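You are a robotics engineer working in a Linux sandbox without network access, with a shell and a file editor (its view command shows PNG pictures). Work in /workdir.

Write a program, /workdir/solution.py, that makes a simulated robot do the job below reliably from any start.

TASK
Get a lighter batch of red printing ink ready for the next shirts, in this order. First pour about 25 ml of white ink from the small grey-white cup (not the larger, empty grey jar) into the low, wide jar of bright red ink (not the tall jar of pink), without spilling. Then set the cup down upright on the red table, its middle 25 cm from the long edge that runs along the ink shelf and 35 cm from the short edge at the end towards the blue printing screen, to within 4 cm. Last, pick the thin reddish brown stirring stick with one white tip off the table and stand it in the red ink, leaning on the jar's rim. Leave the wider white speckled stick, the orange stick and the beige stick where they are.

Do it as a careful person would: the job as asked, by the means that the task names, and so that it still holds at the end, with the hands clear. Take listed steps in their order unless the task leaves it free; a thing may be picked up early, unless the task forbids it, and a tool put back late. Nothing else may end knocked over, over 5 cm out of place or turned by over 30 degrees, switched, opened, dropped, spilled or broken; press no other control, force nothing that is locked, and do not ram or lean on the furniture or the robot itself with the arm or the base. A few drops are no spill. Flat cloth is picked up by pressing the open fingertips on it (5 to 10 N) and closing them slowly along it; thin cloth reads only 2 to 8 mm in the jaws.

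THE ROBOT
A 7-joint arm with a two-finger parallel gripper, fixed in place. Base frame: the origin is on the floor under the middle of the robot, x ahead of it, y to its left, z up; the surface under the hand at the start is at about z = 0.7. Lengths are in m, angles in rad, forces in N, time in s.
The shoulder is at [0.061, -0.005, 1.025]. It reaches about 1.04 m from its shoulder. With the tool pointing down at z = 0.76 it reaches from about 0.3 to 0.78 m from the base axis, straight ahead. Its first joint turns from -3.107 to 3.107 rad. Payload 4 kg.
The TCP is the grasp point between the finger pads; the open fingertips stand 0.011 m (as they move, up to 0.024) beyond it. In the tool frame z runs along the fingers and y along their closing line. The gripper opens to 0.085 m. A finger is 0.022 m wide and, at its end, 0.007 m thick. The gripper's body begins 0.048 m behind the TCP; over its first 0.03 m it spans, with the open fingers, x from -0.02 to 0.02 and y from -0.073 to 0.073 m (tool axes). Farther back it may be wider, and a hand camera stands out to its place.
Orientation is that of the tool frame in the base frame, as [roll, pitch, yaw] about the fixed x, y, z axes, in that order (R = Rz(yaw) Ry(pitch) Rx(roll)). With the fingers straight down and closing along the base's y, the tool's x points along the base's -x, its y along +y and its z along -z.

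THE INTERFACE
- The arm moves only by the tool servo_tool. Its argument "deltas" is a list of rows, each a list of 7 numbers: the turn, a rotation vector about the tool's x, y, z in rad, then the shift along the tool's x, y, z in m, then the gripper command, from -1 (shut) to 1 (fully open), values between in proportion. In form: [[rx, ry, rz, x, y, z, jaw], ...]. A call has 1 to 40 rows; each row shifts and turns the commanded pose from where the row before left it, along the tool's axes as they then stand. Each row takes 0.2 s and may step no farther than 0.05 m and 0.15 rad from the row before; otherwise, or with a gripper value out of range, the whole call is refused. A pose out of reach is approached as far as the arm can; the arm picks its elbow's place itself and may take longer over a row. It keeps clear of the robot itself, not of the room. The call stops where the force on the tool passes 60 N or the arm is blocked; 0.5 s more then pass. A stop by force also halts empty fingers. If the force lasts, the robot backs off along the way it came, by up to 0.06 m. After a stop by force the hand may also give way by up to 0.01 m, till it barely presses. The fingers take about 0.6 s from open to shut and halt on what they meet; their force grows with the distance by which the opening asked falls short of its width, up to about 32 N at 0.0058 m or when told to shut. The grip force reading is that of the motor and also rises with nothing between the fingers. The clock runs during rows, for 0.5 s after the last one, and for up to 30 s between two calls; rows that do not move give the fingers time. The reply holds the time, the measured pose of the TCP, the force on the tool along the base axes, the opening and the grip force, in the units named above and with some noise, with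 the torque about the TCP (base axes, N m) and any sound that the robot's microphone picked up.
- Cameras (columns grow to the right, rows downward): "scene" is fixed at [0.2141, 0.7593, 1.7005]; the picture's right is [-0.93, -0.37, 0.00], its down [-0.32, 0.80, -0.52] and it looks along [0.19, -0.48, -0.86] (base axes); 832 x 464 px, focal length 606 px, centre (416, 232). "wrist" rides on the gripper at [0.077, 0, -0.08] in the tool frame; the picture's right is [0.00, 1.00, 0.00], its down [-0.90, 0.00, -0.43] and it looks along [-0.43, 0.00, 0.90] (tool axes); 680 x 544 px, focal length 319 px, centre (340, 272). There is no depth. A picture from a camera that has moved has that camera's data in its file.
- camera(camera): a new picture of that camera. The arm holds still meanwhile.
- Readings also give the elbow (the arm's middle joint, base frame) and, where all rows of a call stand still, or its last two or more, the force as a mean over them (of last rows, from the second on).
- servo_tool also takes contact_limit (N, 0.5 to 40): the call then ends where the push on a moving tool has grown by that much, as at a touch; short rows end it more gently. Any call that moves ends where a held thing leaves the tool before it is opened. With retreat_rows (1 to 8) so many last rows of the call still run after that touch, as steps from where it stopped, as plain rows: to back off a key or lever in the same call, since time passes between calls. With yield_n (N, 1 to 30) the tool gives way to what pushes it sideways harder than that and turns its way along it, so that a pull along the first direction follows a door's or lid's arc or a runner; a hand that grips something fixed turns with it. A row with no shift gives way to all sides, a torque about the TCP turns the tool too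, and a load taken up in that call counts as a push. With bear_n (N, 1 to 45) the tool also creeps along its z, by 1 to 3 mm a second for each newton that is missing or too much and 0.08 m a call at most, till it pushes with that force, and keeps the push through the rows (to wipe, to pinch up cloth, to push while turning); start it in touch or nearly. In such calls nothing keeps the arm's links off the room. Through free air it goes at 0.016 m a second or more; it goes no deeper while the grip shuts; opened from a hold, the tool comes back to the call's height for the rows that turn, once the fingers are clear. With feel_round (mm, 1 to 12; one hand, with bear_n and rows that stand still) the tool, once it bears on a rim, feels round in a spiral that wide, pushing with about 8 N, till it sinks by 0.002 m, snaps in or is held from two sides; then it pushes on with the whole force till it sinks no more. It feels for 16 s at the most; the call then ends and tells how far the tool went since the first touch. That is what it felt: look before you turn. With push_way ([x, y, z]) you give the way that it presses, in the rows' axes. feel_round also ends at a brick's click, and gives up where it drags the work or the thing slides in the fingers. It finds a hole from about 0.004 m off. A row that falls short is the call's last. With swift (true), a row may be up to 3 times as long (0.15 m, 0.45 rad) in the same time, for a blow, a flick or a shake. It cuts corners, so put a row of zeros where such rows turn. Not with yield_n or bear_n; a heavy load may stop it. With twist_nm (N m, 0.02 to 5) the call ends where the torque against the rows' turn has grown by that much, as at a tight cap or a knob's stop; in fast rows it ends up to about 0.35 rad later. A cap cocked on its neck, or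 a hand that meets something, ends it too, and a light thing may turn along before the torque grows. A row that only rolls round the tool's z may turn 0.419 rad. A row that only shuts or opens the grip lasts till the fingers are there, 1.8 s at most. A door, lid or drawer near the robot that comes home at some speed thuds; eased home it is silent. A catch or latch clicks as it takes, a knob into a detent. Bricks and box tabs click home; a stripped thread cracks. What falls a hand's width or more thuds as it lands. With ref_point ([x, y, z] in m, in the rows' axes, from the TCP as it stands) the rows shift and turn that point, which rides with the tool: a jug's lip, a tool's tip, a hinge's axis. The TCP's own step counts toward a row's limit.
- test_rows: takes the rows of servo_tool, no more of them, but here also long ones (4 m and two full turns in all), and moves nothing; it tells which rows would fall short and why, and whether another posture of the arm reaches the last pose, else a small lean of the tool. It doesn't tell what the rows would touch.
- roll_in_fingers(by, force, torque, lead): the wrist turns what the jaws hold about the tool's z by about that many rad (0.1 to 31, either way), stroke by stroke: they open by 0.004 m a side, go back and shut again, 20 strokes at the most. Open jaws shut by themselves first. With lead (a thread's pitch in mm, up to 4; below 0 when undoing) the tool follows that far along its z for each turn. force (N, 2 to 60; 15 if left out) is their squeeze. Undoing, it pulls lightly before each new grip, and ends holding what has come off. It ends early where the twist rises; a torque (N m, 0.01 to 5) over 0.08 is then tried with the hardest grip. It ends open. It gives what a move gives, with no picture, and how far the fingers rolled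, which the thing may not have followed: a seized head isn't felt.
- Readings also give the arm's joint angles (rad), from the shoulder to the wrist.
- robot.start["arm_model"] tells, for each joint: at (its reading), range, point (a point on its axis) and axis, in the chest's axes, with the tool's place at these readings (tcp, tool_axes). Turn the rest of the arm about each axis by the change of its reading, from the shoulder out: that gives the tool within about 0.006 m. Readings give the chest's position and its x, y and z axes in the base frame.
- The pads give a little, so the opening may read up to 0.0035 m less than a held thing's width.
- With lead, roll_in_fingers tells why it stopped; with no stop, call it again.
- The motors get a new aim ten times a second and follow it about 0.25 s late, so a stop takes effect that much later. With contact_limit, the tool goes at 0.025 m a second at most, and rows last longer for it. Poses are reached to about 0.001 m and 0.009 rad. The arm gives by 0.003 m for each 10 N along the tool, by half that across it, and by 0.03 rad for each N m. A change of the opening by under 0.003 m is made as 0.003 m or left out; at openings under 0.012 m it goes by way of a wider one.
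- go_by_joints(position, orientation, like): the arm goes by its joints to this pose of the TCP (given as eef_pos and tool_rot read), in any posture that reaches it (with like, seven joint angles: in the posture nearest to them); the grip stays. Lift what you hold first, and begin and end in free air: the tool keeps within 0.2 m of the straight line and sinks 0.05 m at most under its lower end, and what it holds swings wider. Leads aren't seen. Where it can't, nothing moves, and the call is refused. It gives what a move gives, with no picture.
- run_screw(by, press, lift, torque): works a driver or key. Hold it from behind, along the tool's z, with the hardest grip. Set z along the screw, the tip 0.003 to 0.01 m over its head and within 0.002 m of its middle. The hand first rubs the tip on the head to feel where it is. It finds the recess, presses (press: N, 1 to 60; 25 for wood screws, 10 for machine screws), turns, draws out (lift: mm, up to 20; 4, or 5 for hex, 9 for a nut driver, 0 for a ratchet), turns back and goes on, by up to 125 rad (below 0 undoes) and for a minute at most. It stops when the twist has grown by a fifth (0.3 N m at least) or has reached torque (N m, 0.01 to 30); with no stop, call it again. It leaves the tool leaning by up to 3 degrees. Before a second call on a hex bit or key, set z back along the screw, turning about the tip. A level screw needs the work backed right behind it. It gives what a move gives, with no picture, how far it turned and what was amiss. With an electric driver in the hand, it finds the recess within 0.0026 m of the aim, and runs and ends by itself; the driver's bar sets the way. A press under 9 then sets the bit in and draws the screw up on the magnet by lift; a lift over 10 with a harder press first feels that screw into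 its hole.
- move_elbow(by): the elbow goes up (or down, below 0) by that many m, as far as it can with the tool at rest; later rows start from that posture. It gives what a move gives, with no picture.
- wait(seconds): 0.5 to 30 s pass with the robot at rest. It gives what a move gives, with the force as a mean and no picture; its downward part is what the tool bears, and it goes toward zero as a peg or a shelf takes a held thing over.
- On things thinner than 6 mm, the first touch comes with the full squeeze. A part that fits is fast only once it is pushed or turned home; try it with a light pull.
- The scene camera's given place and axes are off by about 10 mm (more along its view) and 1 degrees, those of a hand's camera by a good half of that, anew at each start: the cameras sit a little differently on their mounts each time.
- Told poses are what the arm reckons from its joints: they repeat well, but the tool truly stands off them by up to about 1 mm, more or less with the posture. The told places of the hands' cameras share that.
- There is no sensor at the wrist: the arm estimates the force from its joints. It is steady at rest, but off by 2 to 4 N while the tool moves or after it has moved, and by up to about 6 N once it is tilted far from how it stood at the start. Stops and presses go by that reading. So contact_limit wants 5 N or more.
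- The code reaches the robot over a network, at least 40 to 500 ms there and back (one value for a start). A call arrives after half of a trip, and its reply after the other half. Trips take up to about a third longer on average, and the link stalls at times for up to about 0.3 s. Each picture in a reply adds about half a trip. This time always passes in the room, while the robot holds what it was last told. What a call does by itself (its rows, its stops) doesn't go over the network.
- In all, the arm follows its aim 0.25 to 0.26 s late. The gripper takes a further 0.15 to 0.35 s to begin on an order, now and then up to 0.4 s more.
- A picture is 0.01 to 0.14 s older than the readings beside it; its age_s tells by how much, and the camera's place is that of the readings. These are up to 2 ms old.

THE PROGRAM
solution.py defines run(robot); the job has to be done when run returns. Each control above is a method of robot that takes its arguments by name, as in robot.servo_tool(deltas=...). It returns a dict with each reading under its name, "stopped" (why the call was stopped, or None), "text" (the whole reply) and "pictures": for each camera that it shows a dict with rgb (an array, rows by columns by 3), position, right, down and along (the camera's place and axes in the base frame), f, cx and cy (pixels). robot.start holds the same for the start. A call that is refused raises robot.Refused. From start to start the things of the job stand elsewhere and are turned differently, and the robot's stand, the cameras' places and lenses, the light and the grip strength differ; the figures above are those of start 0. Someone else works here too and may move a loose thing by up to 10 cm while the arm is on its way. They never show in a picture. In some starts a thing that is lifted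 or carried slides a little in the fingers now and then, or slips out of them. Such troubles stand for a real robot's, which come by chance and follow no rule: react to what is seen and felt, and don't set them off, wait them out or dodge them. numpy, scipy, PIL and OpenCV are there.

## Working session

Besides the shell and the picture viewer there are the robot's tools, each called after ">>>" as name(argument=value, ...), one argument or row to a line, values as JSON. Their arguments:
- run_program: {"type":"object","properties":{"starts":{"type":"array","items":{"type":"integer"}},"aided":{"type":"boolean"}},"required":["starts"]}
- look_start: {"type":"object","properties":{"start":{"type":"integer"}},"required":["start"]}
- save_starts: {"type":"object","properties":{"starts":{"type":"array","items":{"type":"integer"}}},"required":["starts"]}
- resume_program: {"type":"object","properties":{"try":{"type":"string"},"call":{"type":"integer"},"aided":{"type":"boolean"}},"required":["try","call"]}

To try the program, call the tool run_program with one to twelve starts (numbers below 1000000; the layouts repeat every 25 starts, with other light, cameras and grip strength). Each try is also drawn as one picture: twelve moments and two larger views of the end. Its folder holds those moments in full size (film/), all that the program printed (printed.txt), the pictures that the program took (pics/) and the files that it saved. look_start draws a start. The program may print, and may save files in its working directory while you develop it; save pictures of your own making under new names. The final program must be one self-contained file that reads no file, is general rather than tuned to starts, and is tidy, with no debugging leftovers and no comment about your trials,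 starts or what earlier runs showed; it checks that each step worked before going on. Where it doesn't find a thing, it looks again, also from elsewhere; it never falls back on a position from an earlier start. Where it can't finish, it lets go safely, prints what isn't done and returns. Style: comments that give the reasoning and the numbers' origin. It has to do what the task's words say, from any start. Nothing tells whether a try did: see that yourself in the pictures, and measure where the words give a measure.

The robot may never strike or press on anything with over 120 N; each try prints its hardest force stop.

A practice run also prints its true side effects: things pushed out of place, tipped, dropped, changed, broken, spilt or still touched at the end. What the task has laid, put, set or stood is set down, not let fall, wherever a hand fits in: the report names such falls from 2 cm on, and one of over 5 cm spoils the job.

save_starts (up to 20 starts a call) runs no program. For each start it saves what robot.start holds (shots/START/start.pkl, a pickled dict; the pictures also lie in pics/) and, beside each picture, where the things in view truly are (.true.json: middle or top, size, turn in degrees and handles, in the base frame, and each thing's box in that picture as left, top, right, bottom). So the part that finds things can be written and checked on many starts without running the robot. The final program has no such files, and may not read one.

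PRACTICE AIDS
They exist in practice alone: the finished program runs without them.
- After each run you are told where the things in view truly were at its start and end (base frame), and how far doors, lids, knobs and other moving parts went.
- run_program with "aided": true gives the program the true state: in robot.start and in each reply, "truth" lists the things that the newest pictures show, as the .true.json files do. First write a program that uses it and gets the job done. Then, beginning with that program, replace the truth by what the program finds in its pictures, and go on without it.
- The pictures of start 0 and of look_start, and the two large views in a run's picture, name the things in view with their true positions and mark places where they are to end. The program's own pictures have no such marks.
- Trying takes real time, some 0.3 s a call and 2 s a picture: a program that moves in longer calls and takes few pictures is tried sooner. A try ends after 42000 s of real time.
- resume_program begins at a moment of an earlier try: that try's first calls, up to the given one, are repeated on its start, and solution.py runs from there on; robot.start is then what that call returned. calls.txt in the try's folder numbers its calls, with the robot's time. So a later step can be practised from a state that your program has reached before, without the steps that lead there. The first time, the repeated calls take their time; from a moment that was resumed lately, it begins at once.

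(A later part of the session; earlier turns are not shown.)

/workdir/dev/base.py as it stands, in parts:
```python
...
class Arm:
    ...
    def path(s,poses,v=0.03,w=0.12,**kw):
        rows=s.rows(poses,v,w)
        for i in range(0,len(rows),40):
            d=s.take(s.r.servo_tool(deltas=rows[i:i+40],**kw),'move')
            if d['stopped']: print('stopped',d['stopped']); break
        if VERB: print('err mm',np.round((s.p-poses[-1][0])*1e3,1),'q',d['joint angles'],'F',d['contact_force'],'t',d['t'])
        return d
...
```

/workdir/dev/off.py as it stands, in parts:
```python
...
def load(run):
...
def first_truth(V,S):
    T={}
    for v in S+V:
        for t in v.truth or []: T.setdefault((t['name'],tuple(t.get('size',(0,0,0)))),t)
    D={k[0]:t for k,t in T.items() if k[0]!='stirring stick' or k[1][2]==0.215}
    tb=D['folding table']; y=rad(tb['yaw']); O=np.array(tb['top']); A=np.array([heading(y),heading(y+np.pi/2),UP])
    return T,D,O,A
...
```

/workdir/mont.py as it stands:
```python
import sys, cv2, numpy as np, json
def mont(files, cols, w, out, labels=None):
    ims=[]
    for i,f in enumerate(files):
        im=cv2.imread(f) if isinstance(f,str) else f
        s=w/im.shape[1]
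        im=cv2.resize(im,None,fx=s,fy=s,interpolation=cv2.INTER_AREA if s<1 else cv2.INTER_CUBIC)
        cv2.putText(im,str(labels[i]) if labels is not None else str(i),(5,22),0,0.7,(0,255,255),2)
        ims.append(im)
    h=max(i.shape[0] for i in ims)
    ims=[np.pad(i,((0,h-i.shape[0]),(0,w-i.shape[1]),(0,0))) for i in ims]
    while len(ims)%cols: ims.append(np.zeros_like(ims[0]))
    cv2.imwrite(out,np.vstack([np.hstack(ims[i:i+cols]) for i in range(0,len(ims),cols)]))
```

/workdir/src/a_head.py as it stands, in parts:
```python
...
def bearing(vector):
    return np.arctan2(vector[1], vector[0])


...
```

```bash
cd /workdir && cat src/c_sense.py src/d_arm.py
```

```text
# ---------------------------------------------------------------- the cup in the hand

def trace_ink(view, rim):
    """The middle of the ink's surface in the upright cup under the camera; None if unclear.
    The ink meets the wall in a thin dark line, a circle whose size in the picture gives its depth."""
    outward = heading(rad(np.arange(0, 360, 4.0)))
    image = np.log(cv2.GaussianBlur(view.rgb.mean(-1), (0, 0), 1) + 20)

    def edge_strength(depth):
        middles = level_grid(rim, 0.01, 0.0005, rim[2] - depth).reshape(-1, 1, 3)
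        rise = (view.sample(image, middles + (CUP_BORE + 0.0007) * outward)
                - view.sample(image, middles + (CUP_BORE - 0.0007) * outward))
        score = np.tanh(rise / 0.1).mean(1)
        return score.max(), middles[score.argmax(), 0]

    _, middle = max(map(edge_strength, np.arange(0.015, CUP_DEPTH, 0.001)), key=lambda e: e[0])
    points = middle + (CUP_BORE + np.linspace(-0.0015, 0.0015, 31))[:, None] * outward[:, None]
    pixels, _ = strongest_fall(view, -image, points)

    def misses(c):
        return np.linalg.norm((view.cast(pixels, c[2]) - c)[:, :2], axis=1) - CUP_BORE

    middle = least_squares(misses, middle, loss="cauchy", f_scale=0.0002, x_scale=0.001).x
    return middle if np.mean(abs(misses(middle)) < 0.0004) > 0.45 else None


def brim_tilt(ml):
    """The tilt at which this much of a runny liquid would just reach the cup's lip."""
    across = np.linspace(-CUP_BORE, CUP_BORE, 201)
    tilts = rad(np.arange(89, 0, -0.5))
    depths = np.maximum(CUP_DEPTH - np.outer(np.tan(tilts), CUP_BORE - across), 0)
    volumes = depths @ (2 * np.sqrt(CUP_BORE ** 2 - across ** 2)) * (across[1] - across[0])
    return np.interp(ml, volumes * 1e6, tilts)


# ---------------------------------------------------------------- the stick

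def strip_contrast(view, starts, ends):
    """For each strip from start to end, how much more green it reflects than its two sides
    (a log ratio), and its redness. The reddish brown wood is twice as green as the table."""
    starts, ends = np.atleast_2d(starts, ends)
    points = starts[:, None] + np.linspace(0, 1, 25)[:, None] * (ends - starts)[:, None]
    across = np.cross(ends - starts, UP)[:, None]
    across *= STICK_WIDTH / np.linalg.norm(across, axis=-1, keepdims=True)
    green = np.log(cv2.GaussianBlur(view.rgb[..., 1], (0, 0), 0.7) + 10)
    left, inner_left, inner_right, right = (view.sample(green, points + share * across)
                                            for share in (-0.85, -0.2, 0.2, 0.85))
    contrast = np.minimum(inner_left, inner_right) - np.maximum(left, right)
    return (np.median(contrast * view.sees(points), axis=1),
            np.median(view.sample(view.tints[0], points), axis=1))


def looks_brown(contrast, redness):
    return (contrast > 0.12) & (redness > 0.3) & (redness < 1.1)


def find_stick(view, middle, half, axes=np.eye(3)):
    """The stick lying on the table, as a frame at the end of its white tip with x pointing out
    of that end; None if unseen. The speckled stick is twice as wide and has no brown part."""
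    cell, top = 0.001, TABLE_Z + STICK_THICKNESS
    grid = level_grid(middle, half, cell, top, axes)
    green = view.sample(view.rgb[..., 1], grid)
    pale = (green > 120) & (view.sample(view.tints[0], grid) < 0.22) & view.sees(grid)
    labels, _ = ndimage.label(pale)
    for label, box in enumerate(ndimage.find_objects(labels), 1):
        points = grid[box][labels[box] == label]
        if not 0.5 < len(points) * cell ** 2 / (STICK_TIP * STICK_WIDTH) < 1.5:
            continue
        centre = points.mean(0)
        line = np.linalg.eigh(np.cov(points.T))[1][:, -1]
        if abs(np.ptp(points @ line) - STICK_TIP) > 0.012:
            continue
        for way in (bearing(line), bearing(-line)):
            tip = centre + np.ptp(points @ line) / 2 * heading(way)
            # The brown part has to carry on behind the white; it also sharpens the direction.
            ways = way + rad(np.arange(-4, 4.1, 0.25))
            contrast, redness = strip_contrast(view, centre - 0.05 * heading(ways),
                                               centre - 0.14 * heading(ways))
            if looks_brown(contrast, redness).any():
                way = np.average(ways, weights=np.maximum(contrast - contrast.max() / 2, 0))
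                return Pose(at_height(tip, TABLE_Z), turn(way * UP))
    return None


def stick_leans_in(view, rim):
    """Whether a brown strip rises out of the jar's mouth and over its rim, on any side."""
    side, skew = (a.ravel() for a in np.meshgrid(rad(np.arange(0, 360, 2.0)),
                                                 rad(np.arange(-30, 31, 4.0))))
    rest = rim + JAR_BORE * heading(side) + STICK_THICKNESS * UP
    rising = np.cos(STICK_SLOPE) * heading(side + skew) + np.sin(STICK_SLOPE) * UP
    inner = strip_contrast(view, rest - 0.04 * rising, rest - 0.005 * rising)
    outer = strip_contrast(view, rest + 0.01 * rising, rest + 0.07 * rising)
    return bool(((inner[0] > 0.12) & (abs(outer[0]) > 0.1) & looks_brown(1, outer[1])).any())


# ---------------------------------------------------------------- free space

class Room:
    """How far points are from the things on the table. A spot is free if some picture shows
    the red top behind it; what no picture clears counts as taken, if anything stands near."""

    CELL = 0.01
    TALLEST = 0.25

    def __init__(self, table, views, left_out):
        flat = level_grid(table.middle, table.half + 0.15, self.CELL, TABLE_Z, table.axes)
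        heights = np.arange(0, 0.45, self.CELL)
        low = heights < self.TALLEST
        spots = flat.reshape(-1, 1, 3) + heights[low, None] * UP
        free = np.zeros(spots.shape[:2], bool)
        for view in views:
            red = cv2.medianBlur((view.table_mask() > 0).astype(np.uint8), 5)
            margin = view.sample(cv2.distanceTransform(red, cv2.DIST_L2, 3), spots)
            place, axes = view.pose()
            free |= margin * ((spots - place) @ axes[:, 2]) / view.focal > self.CELL / 2
        taken = ~free.reshape(*flat.shape[:2], -1)
        for middle, radius in left_out:
            taken[np.linalg.norm((flat - middle)[..., :2], axis=-1) < radius + 0.02] = False
        # What no picture clears is a thing if it stands on the table (jars widen by a cell on
        # the way up), or if free space was seen over it, as over a stick that leans out of a
        # jar. The rest is only space that no picture had red behind.
        offsets = (flat - table.middle) @ table.axes.T
        taken &= (abs(offsets) < table.half - 0.02).all(-1)[..., None]
        feet = cv2.morphologyEx(taken[..., 0].astype(np.uint8), cv2.MORPH_OPEN, disk(2))
        standing = np.logical_and.accumulate(taken, axis=2) & (feet[..., None] > 0)
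        standing = ndimage.binary_dilation(standing, np.ones((3, 3, 1)))
        hanging = np.logical_and.accumulate(taken[..., ::-1], axis=2)[..., ::-1]
        near = cv2.dilate(feet, disk(8))[..., None] > 0
        solid = np.zeros((*flat.shape[:2], len(heights)), bool)
        solid[..., low] = taken & (standing | near & ~hanging)
        solid[offsets[..., 1] > table.half[1]] = True        # the shelf's side
        self.distance = ndimage.distance_transform_edt(~solid) * self.CELL
        self.corner, self.axes = flat[0, 0], np.vstack([table.axes, UP])

    def gap(self, points):
        cells = (points - self.corner) @ self.axes.T / self.CELL
        return ndimage.map_coordinates(self.distance, np.moveaxis(cells, -1, 0), order=1,
                                       mode="nearest")


def vessel_gap(points, vessel, rim):
    beside = np.linalg.norm((points - rim)[..., :2], axis=-1) - vessel.radius
    return np.hypot(np.maximum(beside, 0), np.maximum(points[..., 2] - rim[2], 0))


# ---------------------------------------------------------------- the arm

# The hand, its camera and the wrist as balls (x, y, z, radius) in the tool's frame.
HAND = np.array(
    [(x, side * y, z, r) for side in (-1, 1) for x, y, z, r in (
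        (0, 0.047, 0, 0.013), (0, 0.048, -0.018, 0.014), (0, 0.054, -0.04, 0.02),
        (0, 0.05, -0.065, 0.025), (0.058, 0.028, -0.16, 0.03))]
    + [(0, 0, -0.08, 0.036), (0, 0, -0.115, 0.042), (0.08, 0, -0.09, 0.033), (0.055, 0, -0.125, 0.03)]
    + [(0, 0, z, 0.05) for z in (-0.16, -0.21, -0.26, -0.31)])
CAMERA = np.array([0.077, 0, -0.08])
CAMERA_LEAN = rad(25.5)        # the camera looks straight down when the tool leans by this much
FULL_OPENING = 0.085


class Arm:
    """Moves the tool along poses of the base frame, and takes the hand's pictures."""

    def __init__(self, robot):
        self.robot = robot
        self.jaw = 1.0
        self.mount = np.zeros(6)
        self.read(robot.start)
        model, chest = robot.start["arm_model"], np.array(robot.start["chest position"])
        points = np.array(model["point"])
        self.shoulder = chest + points[1]
        self.hand_length = np.linalg.norm(points[5] - model["tcp"])

    def read(self, reply):
        self.reply = reply
        self.pose = Pose(np.array(reply["eef_pos"]),
                         Rotation.from_euler("xyz", reply["tool_rot"]).as_matrix())
        self.opening = reply["gripper_width"]
        return reply

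    def rows(self, poses, step, angle):
        path = [self.pose] + between([self.pose, *poses], step, angle)
        steps = [relative(end, start) for start, end in zip(path, path[1:])]
        return [[*Rotation.from_matrix(s.axes).as_rotvec().tolist(), *s.place.tolist(), self.jaw]
                for s in steps]

    def run_rows(self, rows, **options):
        """True if all rows ran, False if the robot stopped them."""
        for first in range(0, len(rows), 40):
            if self.read(self.robot.servo_tool(deltas=rows[first:first + 40], **options))["stopped"]:
                return False
        return True

    def move(self, poses, step=0.03, angle=0.12):
        """Move through free air; a row of 0.2 s covers `step` and `angle` at the most."""
        if not self.run_rows(self.rows(poses, step, angle)):
            raise GiveUp(f"the arm was stopped on its way ({self.reply['stopped']})")

    def feel(self, poses, force=10, step=0.01):
        """Move slowly, and stop at a touch; True if there was one. The force reading wanders
        by up to 4 N while the arm moves, so the limit has to lie above that."""
        return not self.run_rows(self.rows(poses, step, 0.05), contact_limit=force)

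    def reaches(self, poses):
        rows = self.rows(poses, 1.0, 0.6)
        try:
            return "every row is in reach" in self.robot.test_rows(deltas=rows)["text"]
        except self.robot.Refused:
            return False

    def stretch(self, poses):
        """How far the wrist leaves the range in which the elbow is comfortably bent."""
        spans = np.array([np.linalg.norm(p.place - self.hand_length * p.axes[:, 2] - self.shoulder)
                          for p in poses])
        return max(0, spans.max() - 0.66, 0.33 - spans.min())

    def sweep(self, start, end):
        """Poses from `start` to `end` on an arc round the base. The hand turns so that its
        camera passes on the far side, because the last joint's stop lies on the near side."""
        azimuths = np.array([bearing(start.place), bearing(end.place)])
        azimuths[1] = azimuths[0] + wrap(azimuths[1] - azimuths[0])
        ways = np.array([bearing(pose.axes[:, 1]) + np.pi / 2 for pose in (start, end)])
        wound = np.array([np.clip(self.reply["joint angles"][6], -1, 1), 0])
        swing = np.diff(azimuths + wound + wrap(ways - azimuths - wound))[0]
        around = azimuths[1] - azimuths[0]
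        unswung = Pose(turn(-around * UP) @ end.place, turn(-swing * UP) @ end.axes)
        rest = Rotation.from_matrix(unswung.axes @ start.axes.T).as_rotvec()
        count = int(max(abs(swing), abs(around), np.linalg.norm(rest)) / 0.5) + 1
        return [Pose(turn(s * around * UP) @ (start.place + s * (unswung.place - start.place)),
                     turn(s * swing * UP) @ turn(s * rest) @ start.axes)
                for s in np.arange(count + 1) / count]

    def unwind(self, pose):
        """Go to `pose`, with the elbow up and the wrist's joints near their middles."""
        angles = Rotation.from_matrix(pose.axes).as_euler("xyz")
        for _ in range(2):
            try:
                self.read(self.robot.go_by_joints(position=pose.place.tolist(), orientation=angles.tolist(),
                                                  like=[float(bearing(pose.place)), 0, 0, 1.5, 0, 1.1, 0]))
                return
            except self.robot.Refused:
                self.move(self.sweep(self.pose, pose))

    def grip(self, opening):
        self.jaw = 2 * opening / FULL_OPENING - 1
        self.run_rows([[0] * 6 + [self.jaw]])
        self.wait(0.5)

    def wait(self, seconds):
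        return self.read(self.robot.wait(seconds=seconds))

    def view(self, picture):
        view = View(picture, self.mount)
        hide_hand(view, *self.pose, self.opening)
        return view

    def look(self):
        return self.view(self.robot.camera(camera="wrist")["pictures"]["wrist"])
```

```bash
cd /workdir && cat src/e_job.py
```

```text
# ---------------------------------------------------------------- the job

# Leaning by 40 degrees, the palm stays behind the cup, and the hand ends as far the other
# way when the cup is tipped. The pads sit just under the rim.
GRASP_LEAN = rad(40)
GRASP_DEPTH = 0.017
CARRY_HEIGHT = 0.11            # clears the red jar by 2.5 cm
# Foot near the far wall, shaft on the near rim: 0.127 m of the stick lie inside the jar, which
# is more than half, so it rests. The grip has to be outside of the jar.
STICK_FOOT = 0.042
STICK_SLOPE = np.arctan2(JAR.height - JAR_FLOOR, STICK_FOOT + JAR_BORE)
STICK_GRIP = 0.16

CUP_BALLS = np.array([(*(0.034 * heading(a) - depth * UP), 0.008)
                      for a in rad(np.arange(0, 360, 30.0)) for depth in (0.007, 0.047, 0.087)])
STICK_BALLS = np.array([(-s, 0, 0.002, 0.007) for s in np.linspace(0.005, 0.21, 15)])


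class Job:
    def __init__(self, robot):
        self.robot = robot
        self.arm = Arm(robot)
        self.views = []            # pictures with an empty hand
        self.rims = {}             # vessel: the middle of its rim, as last seen standing
        self.load = None           # CUP, "stick" or None
        self.hold = None           # the tool's pose in the load's frame
        self.poured = 0.0
        self.to_do = ["pouring the white ink", "setting the cup down", "standing the stick in the ink"]

    # ------------------------------------------------------------ looking

    def look(self):
        view = self.arm.look()
        if self.load is CUP:
            rim, axes = self.load_pose()
            ring = CUP.radius * 1.08 * heading(rad(np.arange(0, 360, 15.0))) @ axes.T
            view.hide(rim + ring)
        elif self.load is None:
            self.views.append(view)
        return view

    def fan_pose(self, azimuth, lean=GRASP_LEAN):
        """High over everything on the table, half way out; a held cup stays upright."""
        return Pose(at_height(0.49 * heading(azimuth), 1.19), tool_axes(azimuth, lean))

    def fan(self):
        """Five pictures that cover the whole table between them."""
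        azimuths = self.towards_table + rad([-54, -27, 0, 27, 54])
        if wrap(bearing(self.arm.pose.place) - self.towards_table) > 0:
            azimuths = azimuths[::-1]
        views = []
        for azimuth in azimuths:
            self.arm.move(self.arm.sweep(self.arm.pose, self.fan_pose(azimuth)))
            views.append(self.look())
        return views

    def look_at(self, target, swing=0.0, beyond=0.0, height=0.38):
        """A close picture with an empty hand, which stays over everything on the table. The
        camera stands `beyond` the target, or as near to that as the arm reaches with ease."""
        outward, way = heading(bearing(target)), bearing(target) + swing
        camera = at_height(target, TABLE_Z + height) + beyond * heading(way)
        for effort in np.arange(0, 1.01, 0.05):
            axes = tool_axes(way - effort * swing / 2, rad(28 + 25 * effort))
            pose = Pose(camera - 0.15 * effort * outward - axes @ CAMERA, axes)
            if self.arm.stretch([pose]) < 0.02:
                break
        self.rise(TABLE_Z + 0.26)
        self.arm.move(self.arm.sweep(self.arm.pose, pose))
        return self.look()

    def rise(self, z):
        if self.arm.pose.place[2] < z - 0.005:
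            self.arm.move([Pose(at_height(self.arm.pose.place, z), self.arm.pose.axes)], step=0.02)

    def search(self, vessel, views):
        """Take the vessel's place from pictures of the whole table."""
        found = rim_candidates(views, vessel, self.table.middle, self.table.half, self.table.axes)
        if found and found[0][0] > 0.3:
            self.rims[vessel] = found[0][1]
            return True
        return False

    def search_again(self, vessel):
        self.rise(self.fan_pose(0).place[2] - 0.15)
        if not self.search(vessel, self.fan()):
            raise GiveUp(f"the {vessel.name} does not stand anywhere in view")

    def see(self, vessel, view):
        """Take the vessel's place from this picture; how far it is from the last, None if unseen."""
        rim = find_rim(view, vessel, self.rims[vessel])
        if rim is None:
            return None
        moved = level_distance(rim.middle, self.rims[vessel])
        self.rims[vessel] = rim.middle
        return moved

    def locate(self, vessel):
        """A fresh fix on the vessel from above, with an empty hand; returns the picture."""
        for attempt in range(3):
            view = self.look_at(self.rims[vessel], swing=rad((0, 35, -35)[attempt]))
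            if self.see(vessel, view) is not None:
                return view
            self.search_again(vessel)
        raise GiveUp(f"the {vessel.name}'s rim cannot be made out")

    def survey(self):
        start = self.robot.start["pictures"]
        self.views.append(self.arm.view(start["wrist"]))
        azimuth = bearing(self.arm.pose.place)
        try:
            self.towards_table = bearing(Table([View(start["scene"], np.zeros(6)), *self.views]).middle)
        except GiveUp:
            self.towards_table = azimuth
        self.arm.unwind(self.fan_pose(azimuth))
        self.fan()
        self.table = Table(self.views)
        self.towards_table = bearing(self.table.middle)
        for vessel in (CUP, JAR):
            if not self.search(vessel, self.views):
                self.search_again(vessel)
        self.calibrate()
        self.find_spot()
        self.look_at(self.spot, beyond=0.08)
        self.map_room()

    def calibrate(self):
        """Solve for the hand camera's mounting error from views all round both vessels."""
        sightings = {CUP: [], JAR: []}
        for attempt in range(3):
            new = self.views[:] if attempt == 0 else []
            for vessel in (JAR, CUP):
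                for swing in (-60, 0, 60):
                    new.append(self.look_at(self.rims[vessel], rad(swing), beyond=0.07))
                    if self.see(vessel, new[-1]) is None and swing == 0:
                        self.search_again(vessel)
            for vessel, rims in sightings.items():
                rims += filter(None, (find_rim(view, vessel, self.rims[vessel], 0.03) for view in new))
            # Sightings from before a vessel was moved do not fit in; the worst go one by one.
            while min(map(len, sightings.values())) >= 4:
                mount, circles, misses = solve_mount(sightings)
                vessel = max(misses, key=lambda v: max(misses[v]))
                if max(misses[vessel]) < 0.0008:
                    self.arm.mount[:] = mount
                    self.rims = circles
                    return
                del sightings[vessel][np.argmax(misses[vessel])]
        raise GiveUp("the views of the cup and the jar do not agree")

    def find_spot(self):
        """Where the cup is to stand. The shelf lies along the edge away from the robot."""
        table = self.table = Table(self.views)
        end = table.screen_end(self.views)
        for side in (1, -1, 0.7, -0.7):
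            if not end:
                corner = table.point(side * (table.half[0] + 0.25), table.half[1])
                self.arm.move(self.arm.sweep(self.arm.pose, self.fan_pose(bearing(corner), rad(65))))
                end = table.screen_end([self.look()])
        if not end:
            raise GiveUp("the blue printing screen is not in view")
        for axis, side, aim in ((0, end, (end, 0)), (1, 1, (-0.3, 1))):
            if not table.settle_edge(self.views, axis, side):
                self.look_at(table.point(*table.half * aim), beyond=-0.2, height=0.5)
                if not table.settle_edge(self.views, axis, side):
                    raise GiveUp("the table's edges cannot be made out")
        self.spot = table.point(end * (table.half[0] + TABLE_HANDLE - FROM_SCREEN_EDGE),
                                table.half[1] - FROM_SHELF_EDGE)

    def map_room(self):
        self.room = Room(self.table, self.views, [(rim, v.radius) for v, rim in self.rims.items()])

    # ------------------------------------------------------------ planning

    def load_pose(self):
        axes = self.arm.pose.axes @ self.hold.axes.T
        return Pose(self.arm.pose.place - axes @ self.hold.place, axes)

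    def carrying(self, place, axes):
        """The tool's pose that puts the load's frame here."""
        return Pose(place + axes @ self.hold.place, axes @ self.hold.axes)

    def clearance(self, poses, but=None):
        """The least gap between the hand or its load and the things around, along these poses."""
        balls = HAND
        if self.load:
            own = CUP_BALLS if self.load is CUP else STICK_BALLS
            balls = np.vstack([HAND, np.column_stack([(own[:, :3] - self.hold.place) @ self.hold.axes,
                                                      own[:, 3]])])
        points = np.array([p.place + balls[:, :3] @ p.axes.T
                           for p in poses[:1] + between(poses, 0.02, 0.15)])
        gaps = [self.room.gap(points)] + [vessel_gap(points, vessel, rim) for vessel, rim
                                          in self.rims.items() if vessel not in (but, self.load)]
        return (np.min(gaps, axis=0) - balls[:, 3]).min()

    def route(self, goal):
        """Up, across at the lowest height that is clear, and down: what is carried low falls little."""
        for level in TABLE_Z + np.array([0, 0.23, 0.27, 0.31, 0.36]):
            across = self.arm.sweep(*(Pose(at_height(p.place, max(p.place[2], level)), p.axes)
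                                      for p in (self.arm.pose, goal)))
            if self.clearance(across) > 0.015:
                break
        return across + [goal]

    def choose(self, options, what, but=None):
        """Of (cost, poses, label) options, the one with room to spare that the arm can follow.
        More than 3 cm of room gains nothing; costs are in the same measure."""
        ranked = []
        for cost, poses, label in options:
            stretch = self.arm.stretch(poses)
            room = self.clearance(poses, but) if stretch < 0.05 else -1
            if room > 0:
                ranked.append((cost + stretch - min(room, 0.03), len(ranked), poses, label))
        for *_, poses, label in sorted(ranked)[:25]:
            if self.arm.reaches(self.route(poses[0]) + poses[1:]):
                return poses, label
        raise GiveUp(f"there is no room or no reach to {what}")

    def ways(self, place, widest=120):
        """Bearings for the hand at this place, each with a small cost for being turned aside."""
        return [(0.006 * swing ** 2, bearing(place) + swing)
                for swing in rad(np.arange(-widest, widest + 1, 10.0))]

    def travel(self, goal):
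        self.arm.move(self.route(goal), *((0.02, 0.1) if self.load else (0.03, 0.12)))
        if self.arm.reply["elbow"][2] < self.arm.shoulder[2] + 0.1:
            self.arm.read(self.robot.move_elbow(by=0.2))

    # ------------------------------------------------------------ the cup

    def grasp_poses(self, rim, way):
        """Above, behind and at the grasp. The last stretch is level, so that the cup's round
        wall meets the pads gently if it is off the middle."""
        grasp = Pose(rim - GRASP_DEPTH * UP, tool_axes(way, GRASP_LEAN))
        behind = shifted(grasp, -0.035 * heading(way))
        return [shifted(behind, CARRY_HEIGHT * UP), behind, grasp]

    def take_cup(self):
        for _ in range(5):
            self.locate(CUP)
            rim = self.rims[CUP]
            options = []
            for cost, way in self.ways(rim):
                poses = self.grasp_poses(rim, way)
                options.append((cost, poses + [shifted(poses[2], CARRY_HEIGHT * UP)], way))
            (above, behind, _, _), way = self.choose(options, "take the cup", but=CUP)
            self.travel(above)
            if not self.still_there(CUP):
                continue
            if self.arm.feel([behind]) or not self.still_there(CUP):
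                self.arm.move([above], step=0.015)
                continue
            _, behind, grasp = self.grasp_poses(self.rims[CUP], way)
            if not self.arm.feel([behind, grasp], step=0.005) and self.close_on_cup():
                return
            self.let_go_of_cup()
        raise GiveUp("the cup could not be taken")

    def still_there(self, vessel):
        moved = self.see(vessel, self.look())
        return moved is not None and moved < 0.006

    def close_on_cup(self):
        """Grip and lift; False if the cup did not come along."""
        self.arm.grip(2 * CUP.radius - 0.006)
        way = bearing(self.arm.pose.axes[:, 0])
        self.load, self.hold = CUP, relative(self.arm.pose, Pose(self.rims[CUP], turn(way * UP)))
        for lift in (0, 0.02, CARRY_HEIGHT - 0.02):
            if lift and not self.carry([shifted(self.arm.pose, lift * UP)], 0.01):
                return False
            if not self.check_cup():
                return False
        return True

    def carry(self, poses, step=0.02, angle=0.1):
        """Move with the load; False if it left the fingers."""
        if self.arm.run_rows(self.arm.rows(poses, step, angle)):
            return True
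        self.arm.wait(1)
        if self.arm.reply["gripper_force"] > 8:
            raise GiveUp("the arm was stopped while it carried something")
        return False

    def check_cup(self):
        """Measure how the upright cup sits in the fingers, and its ink; False if it is gone."""
        if self.arm.opening < 2 * CUP.radius - 0.005:
            return False
        view = self.arm.look()
        guess, axes = self.load_pose()
        for drop in (0, 0.006, 0.012):
            found = trace_rim(view, CUP, guess - drop * UP)
            if found:
                # The rim's size in the picture tells how far under the camera it is.
                camera = view.pose()[0]
                rim = camera + (found.middle - camera) * CUP.radius / found.radius
                self.ink = trace_ink(view, rim)
                self.hold = relative(self.arm.pose, Pose(rim, axes))
                return True
        return False

    def let_go_of_cup(self):
        if self.load is CUP:
            self.rims[CUP] = at_height(self.load_pose().place, TABLE_Z + CUP.height)
        self.load = None
        self.arm.grip(FULL_OPENING)
        back = shifted(self.arm.pose, -0.035 * heading(bearing(self.arm.pose.axes[:, 0])))
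        self.arm.move([back], step=0.007)
        self.arm.move([shifted(back, CARRY_HEIGHT * UP)], step=0.02)

    def pour_poses(self, way, side, tilts):
        """The cup tipped about its lip, which stays over the jar's middle, as low as leaves
        14 mm between the cup's wall or foot and the jar's rim."""
        towards = heading(way + side)
        poses = []
        for tilt in tilts:
            tip = tipped(way + side, tilt)
            rise = max(0, min(CUP.height * np.cos(tilt), JAR_BORE / np.tan(tilt + 1e-6)))
            lip = self.rims[JAR] + (rise + 0.014) * UP - 0.005 * towards
            poses.append(self.carrying(lip - CUP.radius * tip @ towards, tip @ turn(way * UP)))
        return poses

    def before_jar(self, way):
        """From here the camera sees the whole jar over the upright cup."""
        place = at_height(self.rims[JAR] - 0.14 * heading(way), TABLE_Z + CUP.height + CARRY_HEIGHT)
        return self.carrying(place, turn(way * UP))

    def plan_pour(self):
        """The hand's bearing, and how far aside from it the cup tips. Tipping aside keeps the
        wrist nearer to the robot when the jar stands far out."""
        options = [(cost + 0.01 * abs(side),
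                    [self.before_jar(way)] + self.pour_poses(way, side, rad(np.arange(0, 91, 15.0))),
                    (way, side))
                   for cost, way in self.ways(self.rims[JAR]) for side in rad([0, -20, 20, -40, 40])]
        return self.choose(options, "pour", but=JAR)[1]

    def reach_jar(self):
        """Bring the cup in front of the jar, as it stands now. Returns the plan for the pour."""
        for _ in range(8):
            if self.load is not CUP:
                self.take_cup()
            way, side = self.plan_pour()
            if not self.carry(self.route(self.before_jar(way))) or not self.check_cup():
                self.let_go_of_cup()
                continue
            moved = self.see(JAR, self.look())
            if moved is None:
                self.search_again(JAR)
            elif moved < 0.01:
                return way, side
        raise GiveUp("the cup could not be brought to the jar")

    def pour(self):
        way, side = self.reach_jar()

    def cup_down_poses(self, spot, way):
        standing = self.carrying(at_height(spot, TABLE_Z + CUP.height), turn(way * UP))
        back = shifted(standing, -0.035 * heading(way))
        return [shifted(standing, CARRY_HEIGHT * UP), standing, back, shifted(back, CARRY_HEIGHT * UP)]

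    def lower_cup(self, spot, way):
        """Lower the cup until the table bears it, and let go."""
        standing = self.cup_down_poses(spot, way)[1]
        if self.carry([shifted(standing, 0.025 * UP)], 0.015) and self.check_cup():
            standing = self.cup_down_poses(spot, way)[1]
            self.arm.feel([shifted(standing, 0.01 * UP), shifted(standing, -0.008 * UP)], 6, 0.003)
        self.let_go_of_cup()

    def set_cup_down(self):
        for _ in range(4):
            if self.load is not CUP:
                self.take_cup()
            # The spot is given to within 4 cm; half of that may be spent on keeping clear.
            spots = [self.spot] + list(self.spot + 0.02 * heading(rad(np.arange(0, 360, 60.0))))
            options = [(cost + level_distance(spot, self.spot), self.cup_down_poses(spot, way), (spot, way))
                       for spot in spots for cost, way in self.ways(spot, 90)]
            poses, (spot, way) = self.choose(options, "set the cup down")
            if self.carry(self.route(poses[0])) and self.check_cup():
                self.lower_cup(spot, way)
            else:
                self.let_go_of_cup()
            self.locate(CUP)
            if level_distance(self.rims[CUP], self.spot) < 0.025:
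                return
        raise GiveUp("the cup does not stand on its spot")

    # ------------------------------------------------------------ the stick

    def search_stick(self, views):
        for view in reversed(views):
            stick = find_stick(view, self.table.middle, self.table.half, self.table.axes)
            if stick:
                return stick
        return None

    def see_stick(self, near, view):
        return find_stick(view, near.place, 0.2)

    def take_stick(self):
        stick = self.search_stick(self.views)
        for _ in range(5):
            if not stick:
                self.rise(self.fan_pose(0).place[2] - 0.15)
                stick = self.search_stick(self.fan())
                continue
            way = bearing(stick.axes[:, 0])
            grasp = Pose(stick.place - STICK_GRIP * heading(way) + 0.03 * UP, tool_axes(way, 0))
            # A little forward of the grasp, and leaning, the camera sees the whole stick.
            axes = tool_axes(way, CAMERA_LEAN)
            self.travel(Pose(stick.place - 0.08 * heading(way) + 0.25 * UP - axes @ CAMERA, axes))
            seen = self.see_stick(stick, self.look())
            moved = not seen or np.linalg.norm(seen.place - stick.place) > 0.015
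            stick = seen
            if not moved and self.pinch_stick(stick):
                return
        raise GiveUp("the stick could not be taken")

    def pinch_stick(self, stick):
        way = bearing(stick.axes[:, 0])
        ready = Pose(stick.place - STICK_GRIP * heading(way) + 0.04 * UP, tool_axes(way, 0))
        self.arm.grip(0.03)
        self.travel(shifted(ready, 0.1 * UP))
        self.arm.move([ready], step=0.015)
        # The stick is only 4 mm thick, so the table's height is felt, not reckoned.
        self.arm.feel([shifted(ready, -0.03 * UP)], 7, 0.003)
        touch = self.arm.pose
        self.arm.move([shifted(touch, 0.004 * UP)], step=0.004)
        self.arm.grip(0)
        self.load, self.hold = "stick", relative(self.arm.pose, Pose(
            at_height(self.arm.pose.place + STICK_GRIP * heading(way), TABLE_Z), stick.axes))
        self.arm.look()
        if self.carry([shifted(self.arm.pose, 0.1 * UP)], 0.01) and self.arm.opening > STICK_WIDTH / 2:
            self.arm.look()
            return True
        self.load = None
        self.arm.grip(FULL_OPENING)
        return False

    def stick_poses(self, way, roll):
        """High over the jar; tip just over the floor; tip at the far wall and shaft 2 mm over the rim."""
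        foot = at_height(self.rims[JAR], self.rims[JAR][2] - JAR.height + JAR_FLOOR)

        def pose(forward, up, slope):
            axes = tipped(way, slope) @ turn(way * UP) @ turn([roll, 0, 0])
            return self.carrying(foot + forward * heading(way) + up * UP, axes)

        steep = STICK_SLOPE + rad(10)
        rest = pose(STICK_FOOT, 0.002, STICK_SLOPE)
        return [pose(0.02, 0.12, steep), pose(0.02, 0.008, steep), rest,
                shifted(rest, -0.04 * rest.axes[:, 2])]

    def stand_stick(self):
        for _ in range(4):
            self.locate(JAR)
            self.take_stick()
            options = [(0.2 * cost + 0.02 * abs(roll), self.stick_poses(way, roll), (way, roll))
                       for cost, way in self.ways(self.rims[JAR], 140) for roll in rad([0, -25, 25])]
            (above, inside, rest, away), _ = self.choose(options, "stand the stick in the jar", but=JAR)
            self.carry(self.route(above))
            self.arm.look()
            self.arm.feel([inside, rest], step=0.005)
            self.arm.look()
            self.arm.grip(0.03)
            self.load = None
            self.arm.move([away, shifted(away, 0.05 * UP)], step=0.01)
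            self.arm.grip(FULL_OPENING)
            if stick_leans_in(self.locate(JAR), self.rims[JAR]):
                return
            raise GiveUp("the stick does not lean in the jar")

    # ------------------------------------------------------------ all of it

    def do(self):
        self.survey()
        for step in (self.pour, self.set_cup_down, self.stand_stick):
            step()
            self.to_do.pop(0)


def run(robot):
    job = Job(robot)
    try:
        job.do()
    except (GiveUp, robot.Refused) as trouble:
        print(f"Stopped: {trouble}. Not done: {', '.join(job.to_do)}.")
```

```bash
cd /workdir && cat mk.sh dev/wrap.py dev/off.py dev/ed.py dev/x_survey.py t14.py show.py; ls runs; ls runs/009_start0 runs/009_start0/pics | head -60
```

```text
#!/bin/bash
# mk.sh [extra dev files]: build solution.py
cd /workdir; cat src/*.py "$@" > solution.py; python -m py_compile solution.py && wc -l solution.py


# ================= development only
import pickle, time, traceback, sys
class Rec:
    def __init__(s, robot):
        s._r = robot; s.start = robot.start; s.Refused = robot.Refused; s.log = [('start', robot.start)]; s.t = 0
    def __getattr__(s, name):
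        f = getattr(s._r, name)
        def call(**kw):
            st = [x.name for x in traceback.extract_stack()[:-1] if x.name not in ('call', 'run', 'do', '<module>', 'wrapped', 'run_rows')]
            tag = '/'.join(st[-4:])
            try: d = f(**kw)
            except s._r.Refused as e:
                print('REFUSED', name, tag, str(e)[:200]); raise
            s.t = d.get('t', s.t)
            if name == 'test_rows':
                if 'every row' not in d['text']: print('  test_rows:', d['text'][:160].replace('\n', ' '))
            else:
                d = dict(d); d['call'] = (name, kw); s.log.append((tag, d))
            if d.get('stopped'): print(f'[{s.t}] stop in {tag}:', d['stopped'][:90], d.get('eef_pos'))
            if 'sound' in d.get('text', '').lower(): print(f'[{s.t}] SOUND', tag, [l for l in d['text'].split('\n') if 'sound' in l.lower()])
            return d
        return call
def trace(cls, name, show):
    f = getattr(cls, name)
    def wrapped(self, *a, **k):
        t0 = time.process_time(); r = f(self, *a, **k)
        try: print(f'[{self.robot.t}] {name} ({time.process_time()-t0:.1f}s):', show(self, r, *a, **k))
        except Exception as e: print('trace failed', name, repr(e))
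        return r
    setattr(cls, name, wrapped)
mm = lambda v: np.round(np.array(v, float) * 1e3, 1).tolist()
def true_of(job, name):
    for _, d in reversed(job.robot.log):
        for t in d.get('truth') or []:
            if t['name'] == name and not (name == 'stirring stick' and abs(t['size'][2] - 0.215) > 0.001): return t
TN = {CUP: 'white mixing cup', JAR: 'red ink jar'}
def err(job, v):
    t = true_of(job, TN[v]); return mm(job.rims[v] - [*t['centre'][:2], 0.7 + v.height]) if t else mm(job.rims[v])
trace(Job, 'calibrate', lambda j, r: ('mount', mm(j.arm.mount[:3]), np.round(np.degrees(j.arm.mount[3:]), 2).tolist(), err(j, CUP), err(j, JAR)))
def spot_show(j, r):
    tb = true_of(j, 'folding table')
    if not tb: return mm(j.spot)
    y = rad(tb['yaw']); o = j.spot - tb['top']
    return 'uv', mm([o @ heading(y), o @ heading(y + np.pi / 2)]), 'half', mm(j.table.half)
trace(Job, 'find_spot', spot_show)
trace(Job, 'map_room', lambda j, r: len(j.views))
trace(Job, 'see', lambda j, r, v, view: (v.name, None if r is None else mm(r), err(j, v)))
trace(Job, 'search', lambda j, r, v, views: (v.name, r, err(j, v) if r else None))
def choose_show(j, r, options, what, but=None):
    lab = r[1]; lab = lab if isinstance(lab, tuple) else (lab,)
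    az = bearing(r[0][1].place)
    return what, [np.round(np.degrees(l)) if np.ndim(l) == 0 else mm(l - j.spot) for l in lab], 'az', round(np.degrees(az)), 'room', mm(j.clearance(r[0], but)), 'stretch', mm(j.arm.stretch(r[0]))
trace(Job, 'choose', choose_show)
def cup_show(j, r):
    if not r: return r, j.arm.opening
    p = j.load_pose(); t = true_of(j, TN[CUP])
    return 'hold', mm(j.hold.place), 'ink', None if j.ink is None else mm((j.ink - p.place) @ p.axes), 'w', j.arm.opening, j.arm.reply['gripper_force'], t and (mm(p.place - 0.047 * p.axes[:, 2] - t['centre']), t['tilt'])
trace(Job, 'check_cup', cup_show)
def stick_show(j, r, *a):
    t = true_of(j, 'stirring stick')
    return r and (mm(r.place - 0.1075 * r.axes[:, 0] - (t['centre'] if t else 0)), round(np.degrees(bearing(r.axes[:, 0])), 1), t and t['yaw'])
trace(Job, 'search_stick', stick_show); trace(Job, 'see_stick', stick_show)
trace(Job, 'pinch_stick', lambda j, r, s: (r, j.arm.opening, j.hold and mm(j.hold.place)))
_run = run
def run(robot):
    rec = Rec(robot)
    try: _run(rec)
    except Exception: traceback.print_exc(file=sys.stdout)
    finally:
        print('end at', rec.t, 'calls', len(rec.log)); pickle.dump(rec.log, open('log.pkl', 'wb'))
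import pickle,sys,time,glob,os
exec(''.join(open(f).read() for f in sorted(glob.glob('/workdir/src/*.py'))),globals())
def load(run):
    L=pickle.load(open(f'/workdir/runs/{run}/log.pkl','rb')); m=np.zeros(6); V=[]; S=[]; last=None
    for t,d in L:
        if 'eef_pos' in d: last=d
        for c,p in d.get('pictures',{}).items():
            v=View(p,m if c=='wrist' else np.zeros(6)); v.tag=t; v.read=last; v.truth=d.get('truth')
            if c=='wrist':
                R=Rotation.from_euler('xyz',last['tool_rot']).as_matrix(); p0=np.array(last['eef_pos']); v.tool=Pose(p0,R)
                hide_hand(v,p0,R,last['gripper_width'])
                V.append(v)
            else: S.append(v)
    return V,S,m
def first_truth(V,S):
    T={}
    for v in S+V:
        for t in v.truth or []: T.setdefault((t['name'],tuple(t.get('size',(0,0,0)))),t)
    D={k[0]:t for k,t in T.items() if k[0]!='stirring stick' or k[1][2]==0.215}
    tb=D['folding table']; y=rad(tb['yaw']); O=np.array(tb['top']); A=np.array([heading(y),heading(y+np.pi/2),UP])
    return T,D,O,A
def calib(V,D,m):
    sight={ves:[r for r in [find_rim(v,ves,at_height(D[n]['centre'],0.7+ves.height),0.03) for v in V if 'fan' in v.tag or 'calib' in v.tag] if r] for ves,n in ((CUP,'white mixing cup'),(JAR,'red ink jar'))}
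    m[:],c,ms=solve_mount(sight); return c
def sub(p,a,b,n=1):
    s=open(p).read(); assert s.count(a)>=1,(p,a); open(p,'w').write(s.replace(a,b) if n==0 else s.replace(a,b,n))
def cut(p,a,b,new):
    s=open(p).read(); i=s.index(a); j=s.index(b,i) if b else len(s); open(p,'w').write(s[:i]+new+s[j:])
A_,B_,C_,D_,E_=['/workdir/src/'+n for n in ('a_head.py','b_view.py','c_sense.py','d_arm.py','e_job.py')]

def _do(self):
    self.survey()
Job.do = _do
import sys; sys.path.insert(0,'dev')
from off import *
from mont import mont
ims=[]
CYL=[(-0.156,0.25,.055,.155),(-0.047,0.277,.045,.16),(0.055,0.318,.049,.155),(-0.365,0.173,.05,.131),(0.184,0.303,.054,.058),(-0.475,-0.08,.055,.095),(-0.6,0.18,.05,.17),(0.333,0.142,.05,.205),(0.342,0.333,.06,.126),(-0.285,-0.148,.06,.036)]
def true_gap(P,O,A):
    q=(P-O)@A.T; g=[np.hypot(np.maximum(np.hypot(q[...,0]-u,q[...,1]-v)-r,0),np.maximum(q[...,2]-h,0)) for u,v,r,h in CYL]
    for c,yaw,tilt,L,r in (((0.156,0.27,0.057),-131,58,0.19,0.008),((-0.057,0.288,0.111),134,25,0.235,0.007)):
        d=np.sin(rad(tilt))*heading(rad(yaw))+np.cos(rad(tilt))*UP
        t=np.clip((q-c)@d,-L/2,L/2); g.append(np.linalg.norm(q-c-t[...,None]*d,axis=-1)-r)
    return np.min(g,0)
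class FA(Arm):
    def __init__(s): s.shoulder=np.array([0.061,-0.005,1.025]); s.hand_length=0.31
    def reaches(s,p): return True
for s in [0,2,3,4,5,6,7,8,9,10,11,12]:
    V,S,m=load(f'009_start{s}'); T,D,O,A=first_truth(V,S); f=lambda p: np.round(A@(p-O),3)[:2]
    t0=Table([S[0],V[0]]); t1=Table(V[:6]); c=calib(V,D,m); tb=Table(V)
    print(s,'coarse',f(t0.middle),f(t1.point(*t1.half)),f(t1.point(*-t1.half)),'fine',f(tb.point(*tb.half)),f(tb.point(*-tb.half)),round(np.degrees(bearing(tb.axes[0])-bearing(A[0])),2),[tb.settle_edge(V,a,sd) for a,sd in((0,1),(1,1))],f(tb.point(*tb.half)),'screen',[tb.screen_end([v]) for v in V[:6]])
    j=Job.__new__(Job); j.arm=FA(); j.rims=c; j.table=tb; j.views=V; j.load=None; j.map_room(); j.route=lambda p:[p]
    R=j.room
    H=((R.distance==0)*np.arange(1,R.distance.shape[2]+1)).max(-1)
    ims.append(cv2.applyColorMap(np.clip(H.T[::-1][10:-12,10:-10]*10,0,255).astype(np.uint8),cv2.COLORMAP_JET))
    class TR: gap=staticmethod(lambda P:true_gap(P,O,A))
    def rep(what,options,but=None):
        try: poses,lab=j.choose(options,what,but)
        except GiveUp as e: print('    ',what,'NONE'); return
        c1=j.clearance(poses,but); j.room=TR; c2=j.clearance(poses,but); j.room=R
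        lab=lab if isinstance(lab,tuple) else (lab,)
        print('    ',what,[int(np.degrees(l-(bearing(poses[1].place) if i==0 else 0))) for i,l in enumerate(lab) if np.ndim(l)==0],'room',round(c1*1e3),'true',round(c2*1e3),'stretch',round(j.arm.stretch(poses)*1e3),end='')
    rim=c[CUP]; rep('take',[(cost,j.grasp_poses(rim,w)+[shifted(j.grasp_poses(rim,w)[2],.11*UP)],w) for cost,w in j.ways(rim)],CUP)
    j.load=CUP; j.hold=Pose(-GRASP_DEPTH*UP,tool_axes(0,GRASP_LEAN))
    rep('pour',[(cost+0.01*abs(side),[j.before_jar(w)]+j.pour_poses(w,side,rad(np.arange(0,91,15.))),(w,side)) for cost,w in j.ways(c[JAR]) for side in rad([0,-20,20,-40,40])],JAR)
    spot=tb.point(tb.half[0]+TABLE_HANDLE-.35,tb.half[1]-.25); rep('down',[(cost,j.cup_down_poses(spot,w),w) for cost,w in j.ways(spot,90)])
    j.rims[CUP]=at_height(spot,.794); j.load='stick'; j.hold=Pose(np.array([-.16,0,.025]),tool_axes(0,0))
    rep('stick',[(0.2*cost+0.02*abs(roll),j.stick_poses(w,roll),(w,roll)) for cost,w in j.ways(c[JAR],140) for roll in rad([0,-25,25])],JAR); print()
mont(ims,4,480,'v/a.png')
import sys,pickle
from mont import *
def show(run,sel=None,cols=5,w=400,out='v/a.png',crop=None):
    L=pickle.load(open(f'runs/{run}/log.pkl','rb'))
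    P=[(t,p['rgb'][...,::-1].copy()) for t,d in L for c,p in d.get('pictures',{}).items()]
    idx=list(range(len(P))) if sel is None else sel
    ims=[P[i][1] if crop is None else P[i][1][crop[1]:crop[3],crop[0]:crop[2]].copy() for i in idx]
    mont(ims,cols,w,out,[f'{i} {P[i][0]}' for i in idx])
002_start1
003_start0
004_start0
005_start0
006_start0
007_start1
007_start3
007_start4
007_start6
007_start8
007_start9
008_start1
008_start4
008_start6
009_start0
009_start10
009_start11
009_start12
009_start2
009_start3
009_start4
009_start5
009_start6
009_start7
009_start8
009_start9
runs/009_start0:
calls.txt
film
film.png
log.pkl
pics
printed.txt
solution.py

runs/009_start0/pics:
000_scene.json
000_scene.png
000_wrist.json
000_wrist.png
004_wrist.json
004_wrist.png
007_wrist.json
007_wrist.png
009_wrist.json
009_wrist.png
012_wrist.json
012_wrist.png
014_wrist.json
014_wrist.png
017_wrist.json
017_wrist.png
019_wrist.json
019_wrist.png
022_wrist.json
022_wrist.png
024_wrist.json
024_wrist.png
027_wrist.json
027_wrist.png
029_wrist.json
029_wrist.png
032_wrist.json
032_wrist.png
```

View /workdir/start0/pics/000_scene.png

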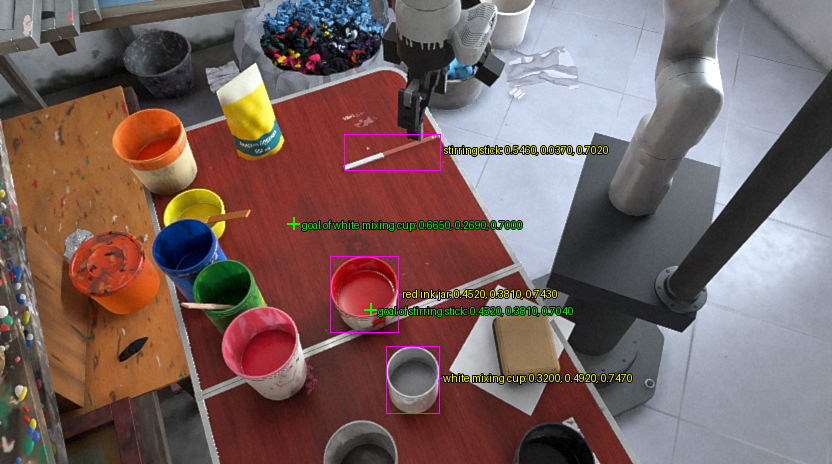

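```bash
cd /workdir && cat > t15.py <<'EOF'
import sys; sys.path.insert(0,'dev')
from off import *
from mont import mont
ims=[]
for s in [0,2,3,4,5,6,7,8,9,10,11,12]:
    V,S,m=load(f'009_start{s}'); T,D,O,A=first_truth(V,S)
    for v in (S[0],V[0]):
        im=v.rgb[...,::-1].astype(np.uint8).copy(); ims.append(cv2.resize(im,(400,260)))
    print(s,np.round(O,2),round(np.degrees(bearing(A[0]))), 'dir to table middle', round(np.degrees(bearing(O+A[0]*-0.15+A[1]*0.08))), 'start tcp',np.round(V[0].tool.place,2), round(np.degrees(bearing(V[0].tool.place))), 'robot in table', np.round(A@(-O),2)[:2], 'scene cam',np.round(S[0].told_place,2))
mont(ims,6,330,'v/a.png')
EOF
python t15.py
```

```text
0 [0.47 0.26 0.7 ] -45 dir to table middle 45 start tcp [0.4  0.23 1.08] 29 robot in table [-0.15 -0.52] scene cam [0.21 0.76 1.7 ]
2 [0.58 0.3  0.7 ] -45 dir to table middle 41 start tcp [0.41 0.28 1.11] 35 robot in table [-0.2  -0.62] scene cam [ 0.98 -0.5   1.92]
3 [ 0.47 -0.15  0.7 ] -90 dir to table middle 0 start tcp [0.42 0.18 1.08] 23 robot in table [-0.15 -0.47] scene cam [ 0.85 -0.81  1.48]
4 [0.62 0.33 0.7 ] -45 dir to table middle 41 start tcp [ 0.46 -0.12  1.02] -15 robot in table [-0.2  -0.67] scene cam [ 0.89 -0.46  1.53]
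5 [0.4  0.33 0.7 ] -45 dir to table middle 54 start tcp [0.24 0.36 1.02] 56 robot in table [-0.05 -0.52] scene cam [ 0.87 -0.41  1.39]
6 [ 0.47 -0.1   0.7 ] -90 dir to table middle 5 start tcp [ 0.45 -0.31  1.06] -35 robot in table [-0.1  -0.47] scene cam [0.96 0.31 1.6 ]
7 [0.47 0.26 0.7 ] -45 dir to table middle 45 start tcp [ 0.45 -0.08  1.11] -10 robot in table [-0.15 -0.52] scene cam [ 1.05 -0.13  1.59]
8 [0.47 0.26 0.7 ] -45 dir to table middle 45 start tcp [0.43 0.16 1.08] 20 robot in table [-0.15 -0.52] scene cam [0.12 0.77 1.66]
9 [0.37 0.37 0.7 ] -45 dir to table middle 59 start tcp [0.46 0.04 1.08] 6 robot in table [-0.   -0.52] scene cam [1.1  0.62 1.42]
10 [0.47 0.26 0.7 ] -45 dir to table middle 45 start tcp [0.46 0.03 1.12] 4 robot in table [-0.15 -0.52] scene cam [1.04 0.3  1.67]
11 [0.47 0.33 0.7 ] -45 dir to table middle 49 start tcp [0.3  0.29 1.12] 44 robot in table [-0.1  -0.57] scene cam [ 0.8  -0.46  1.44]
12 [0.4 0.4 0.7] -45 dir to table middle 58 start tcp [0.31 0.34 1.04] 48 robot in table [-0.   -0.57] scene cam [ 0.59 -0.43  1.47]
```

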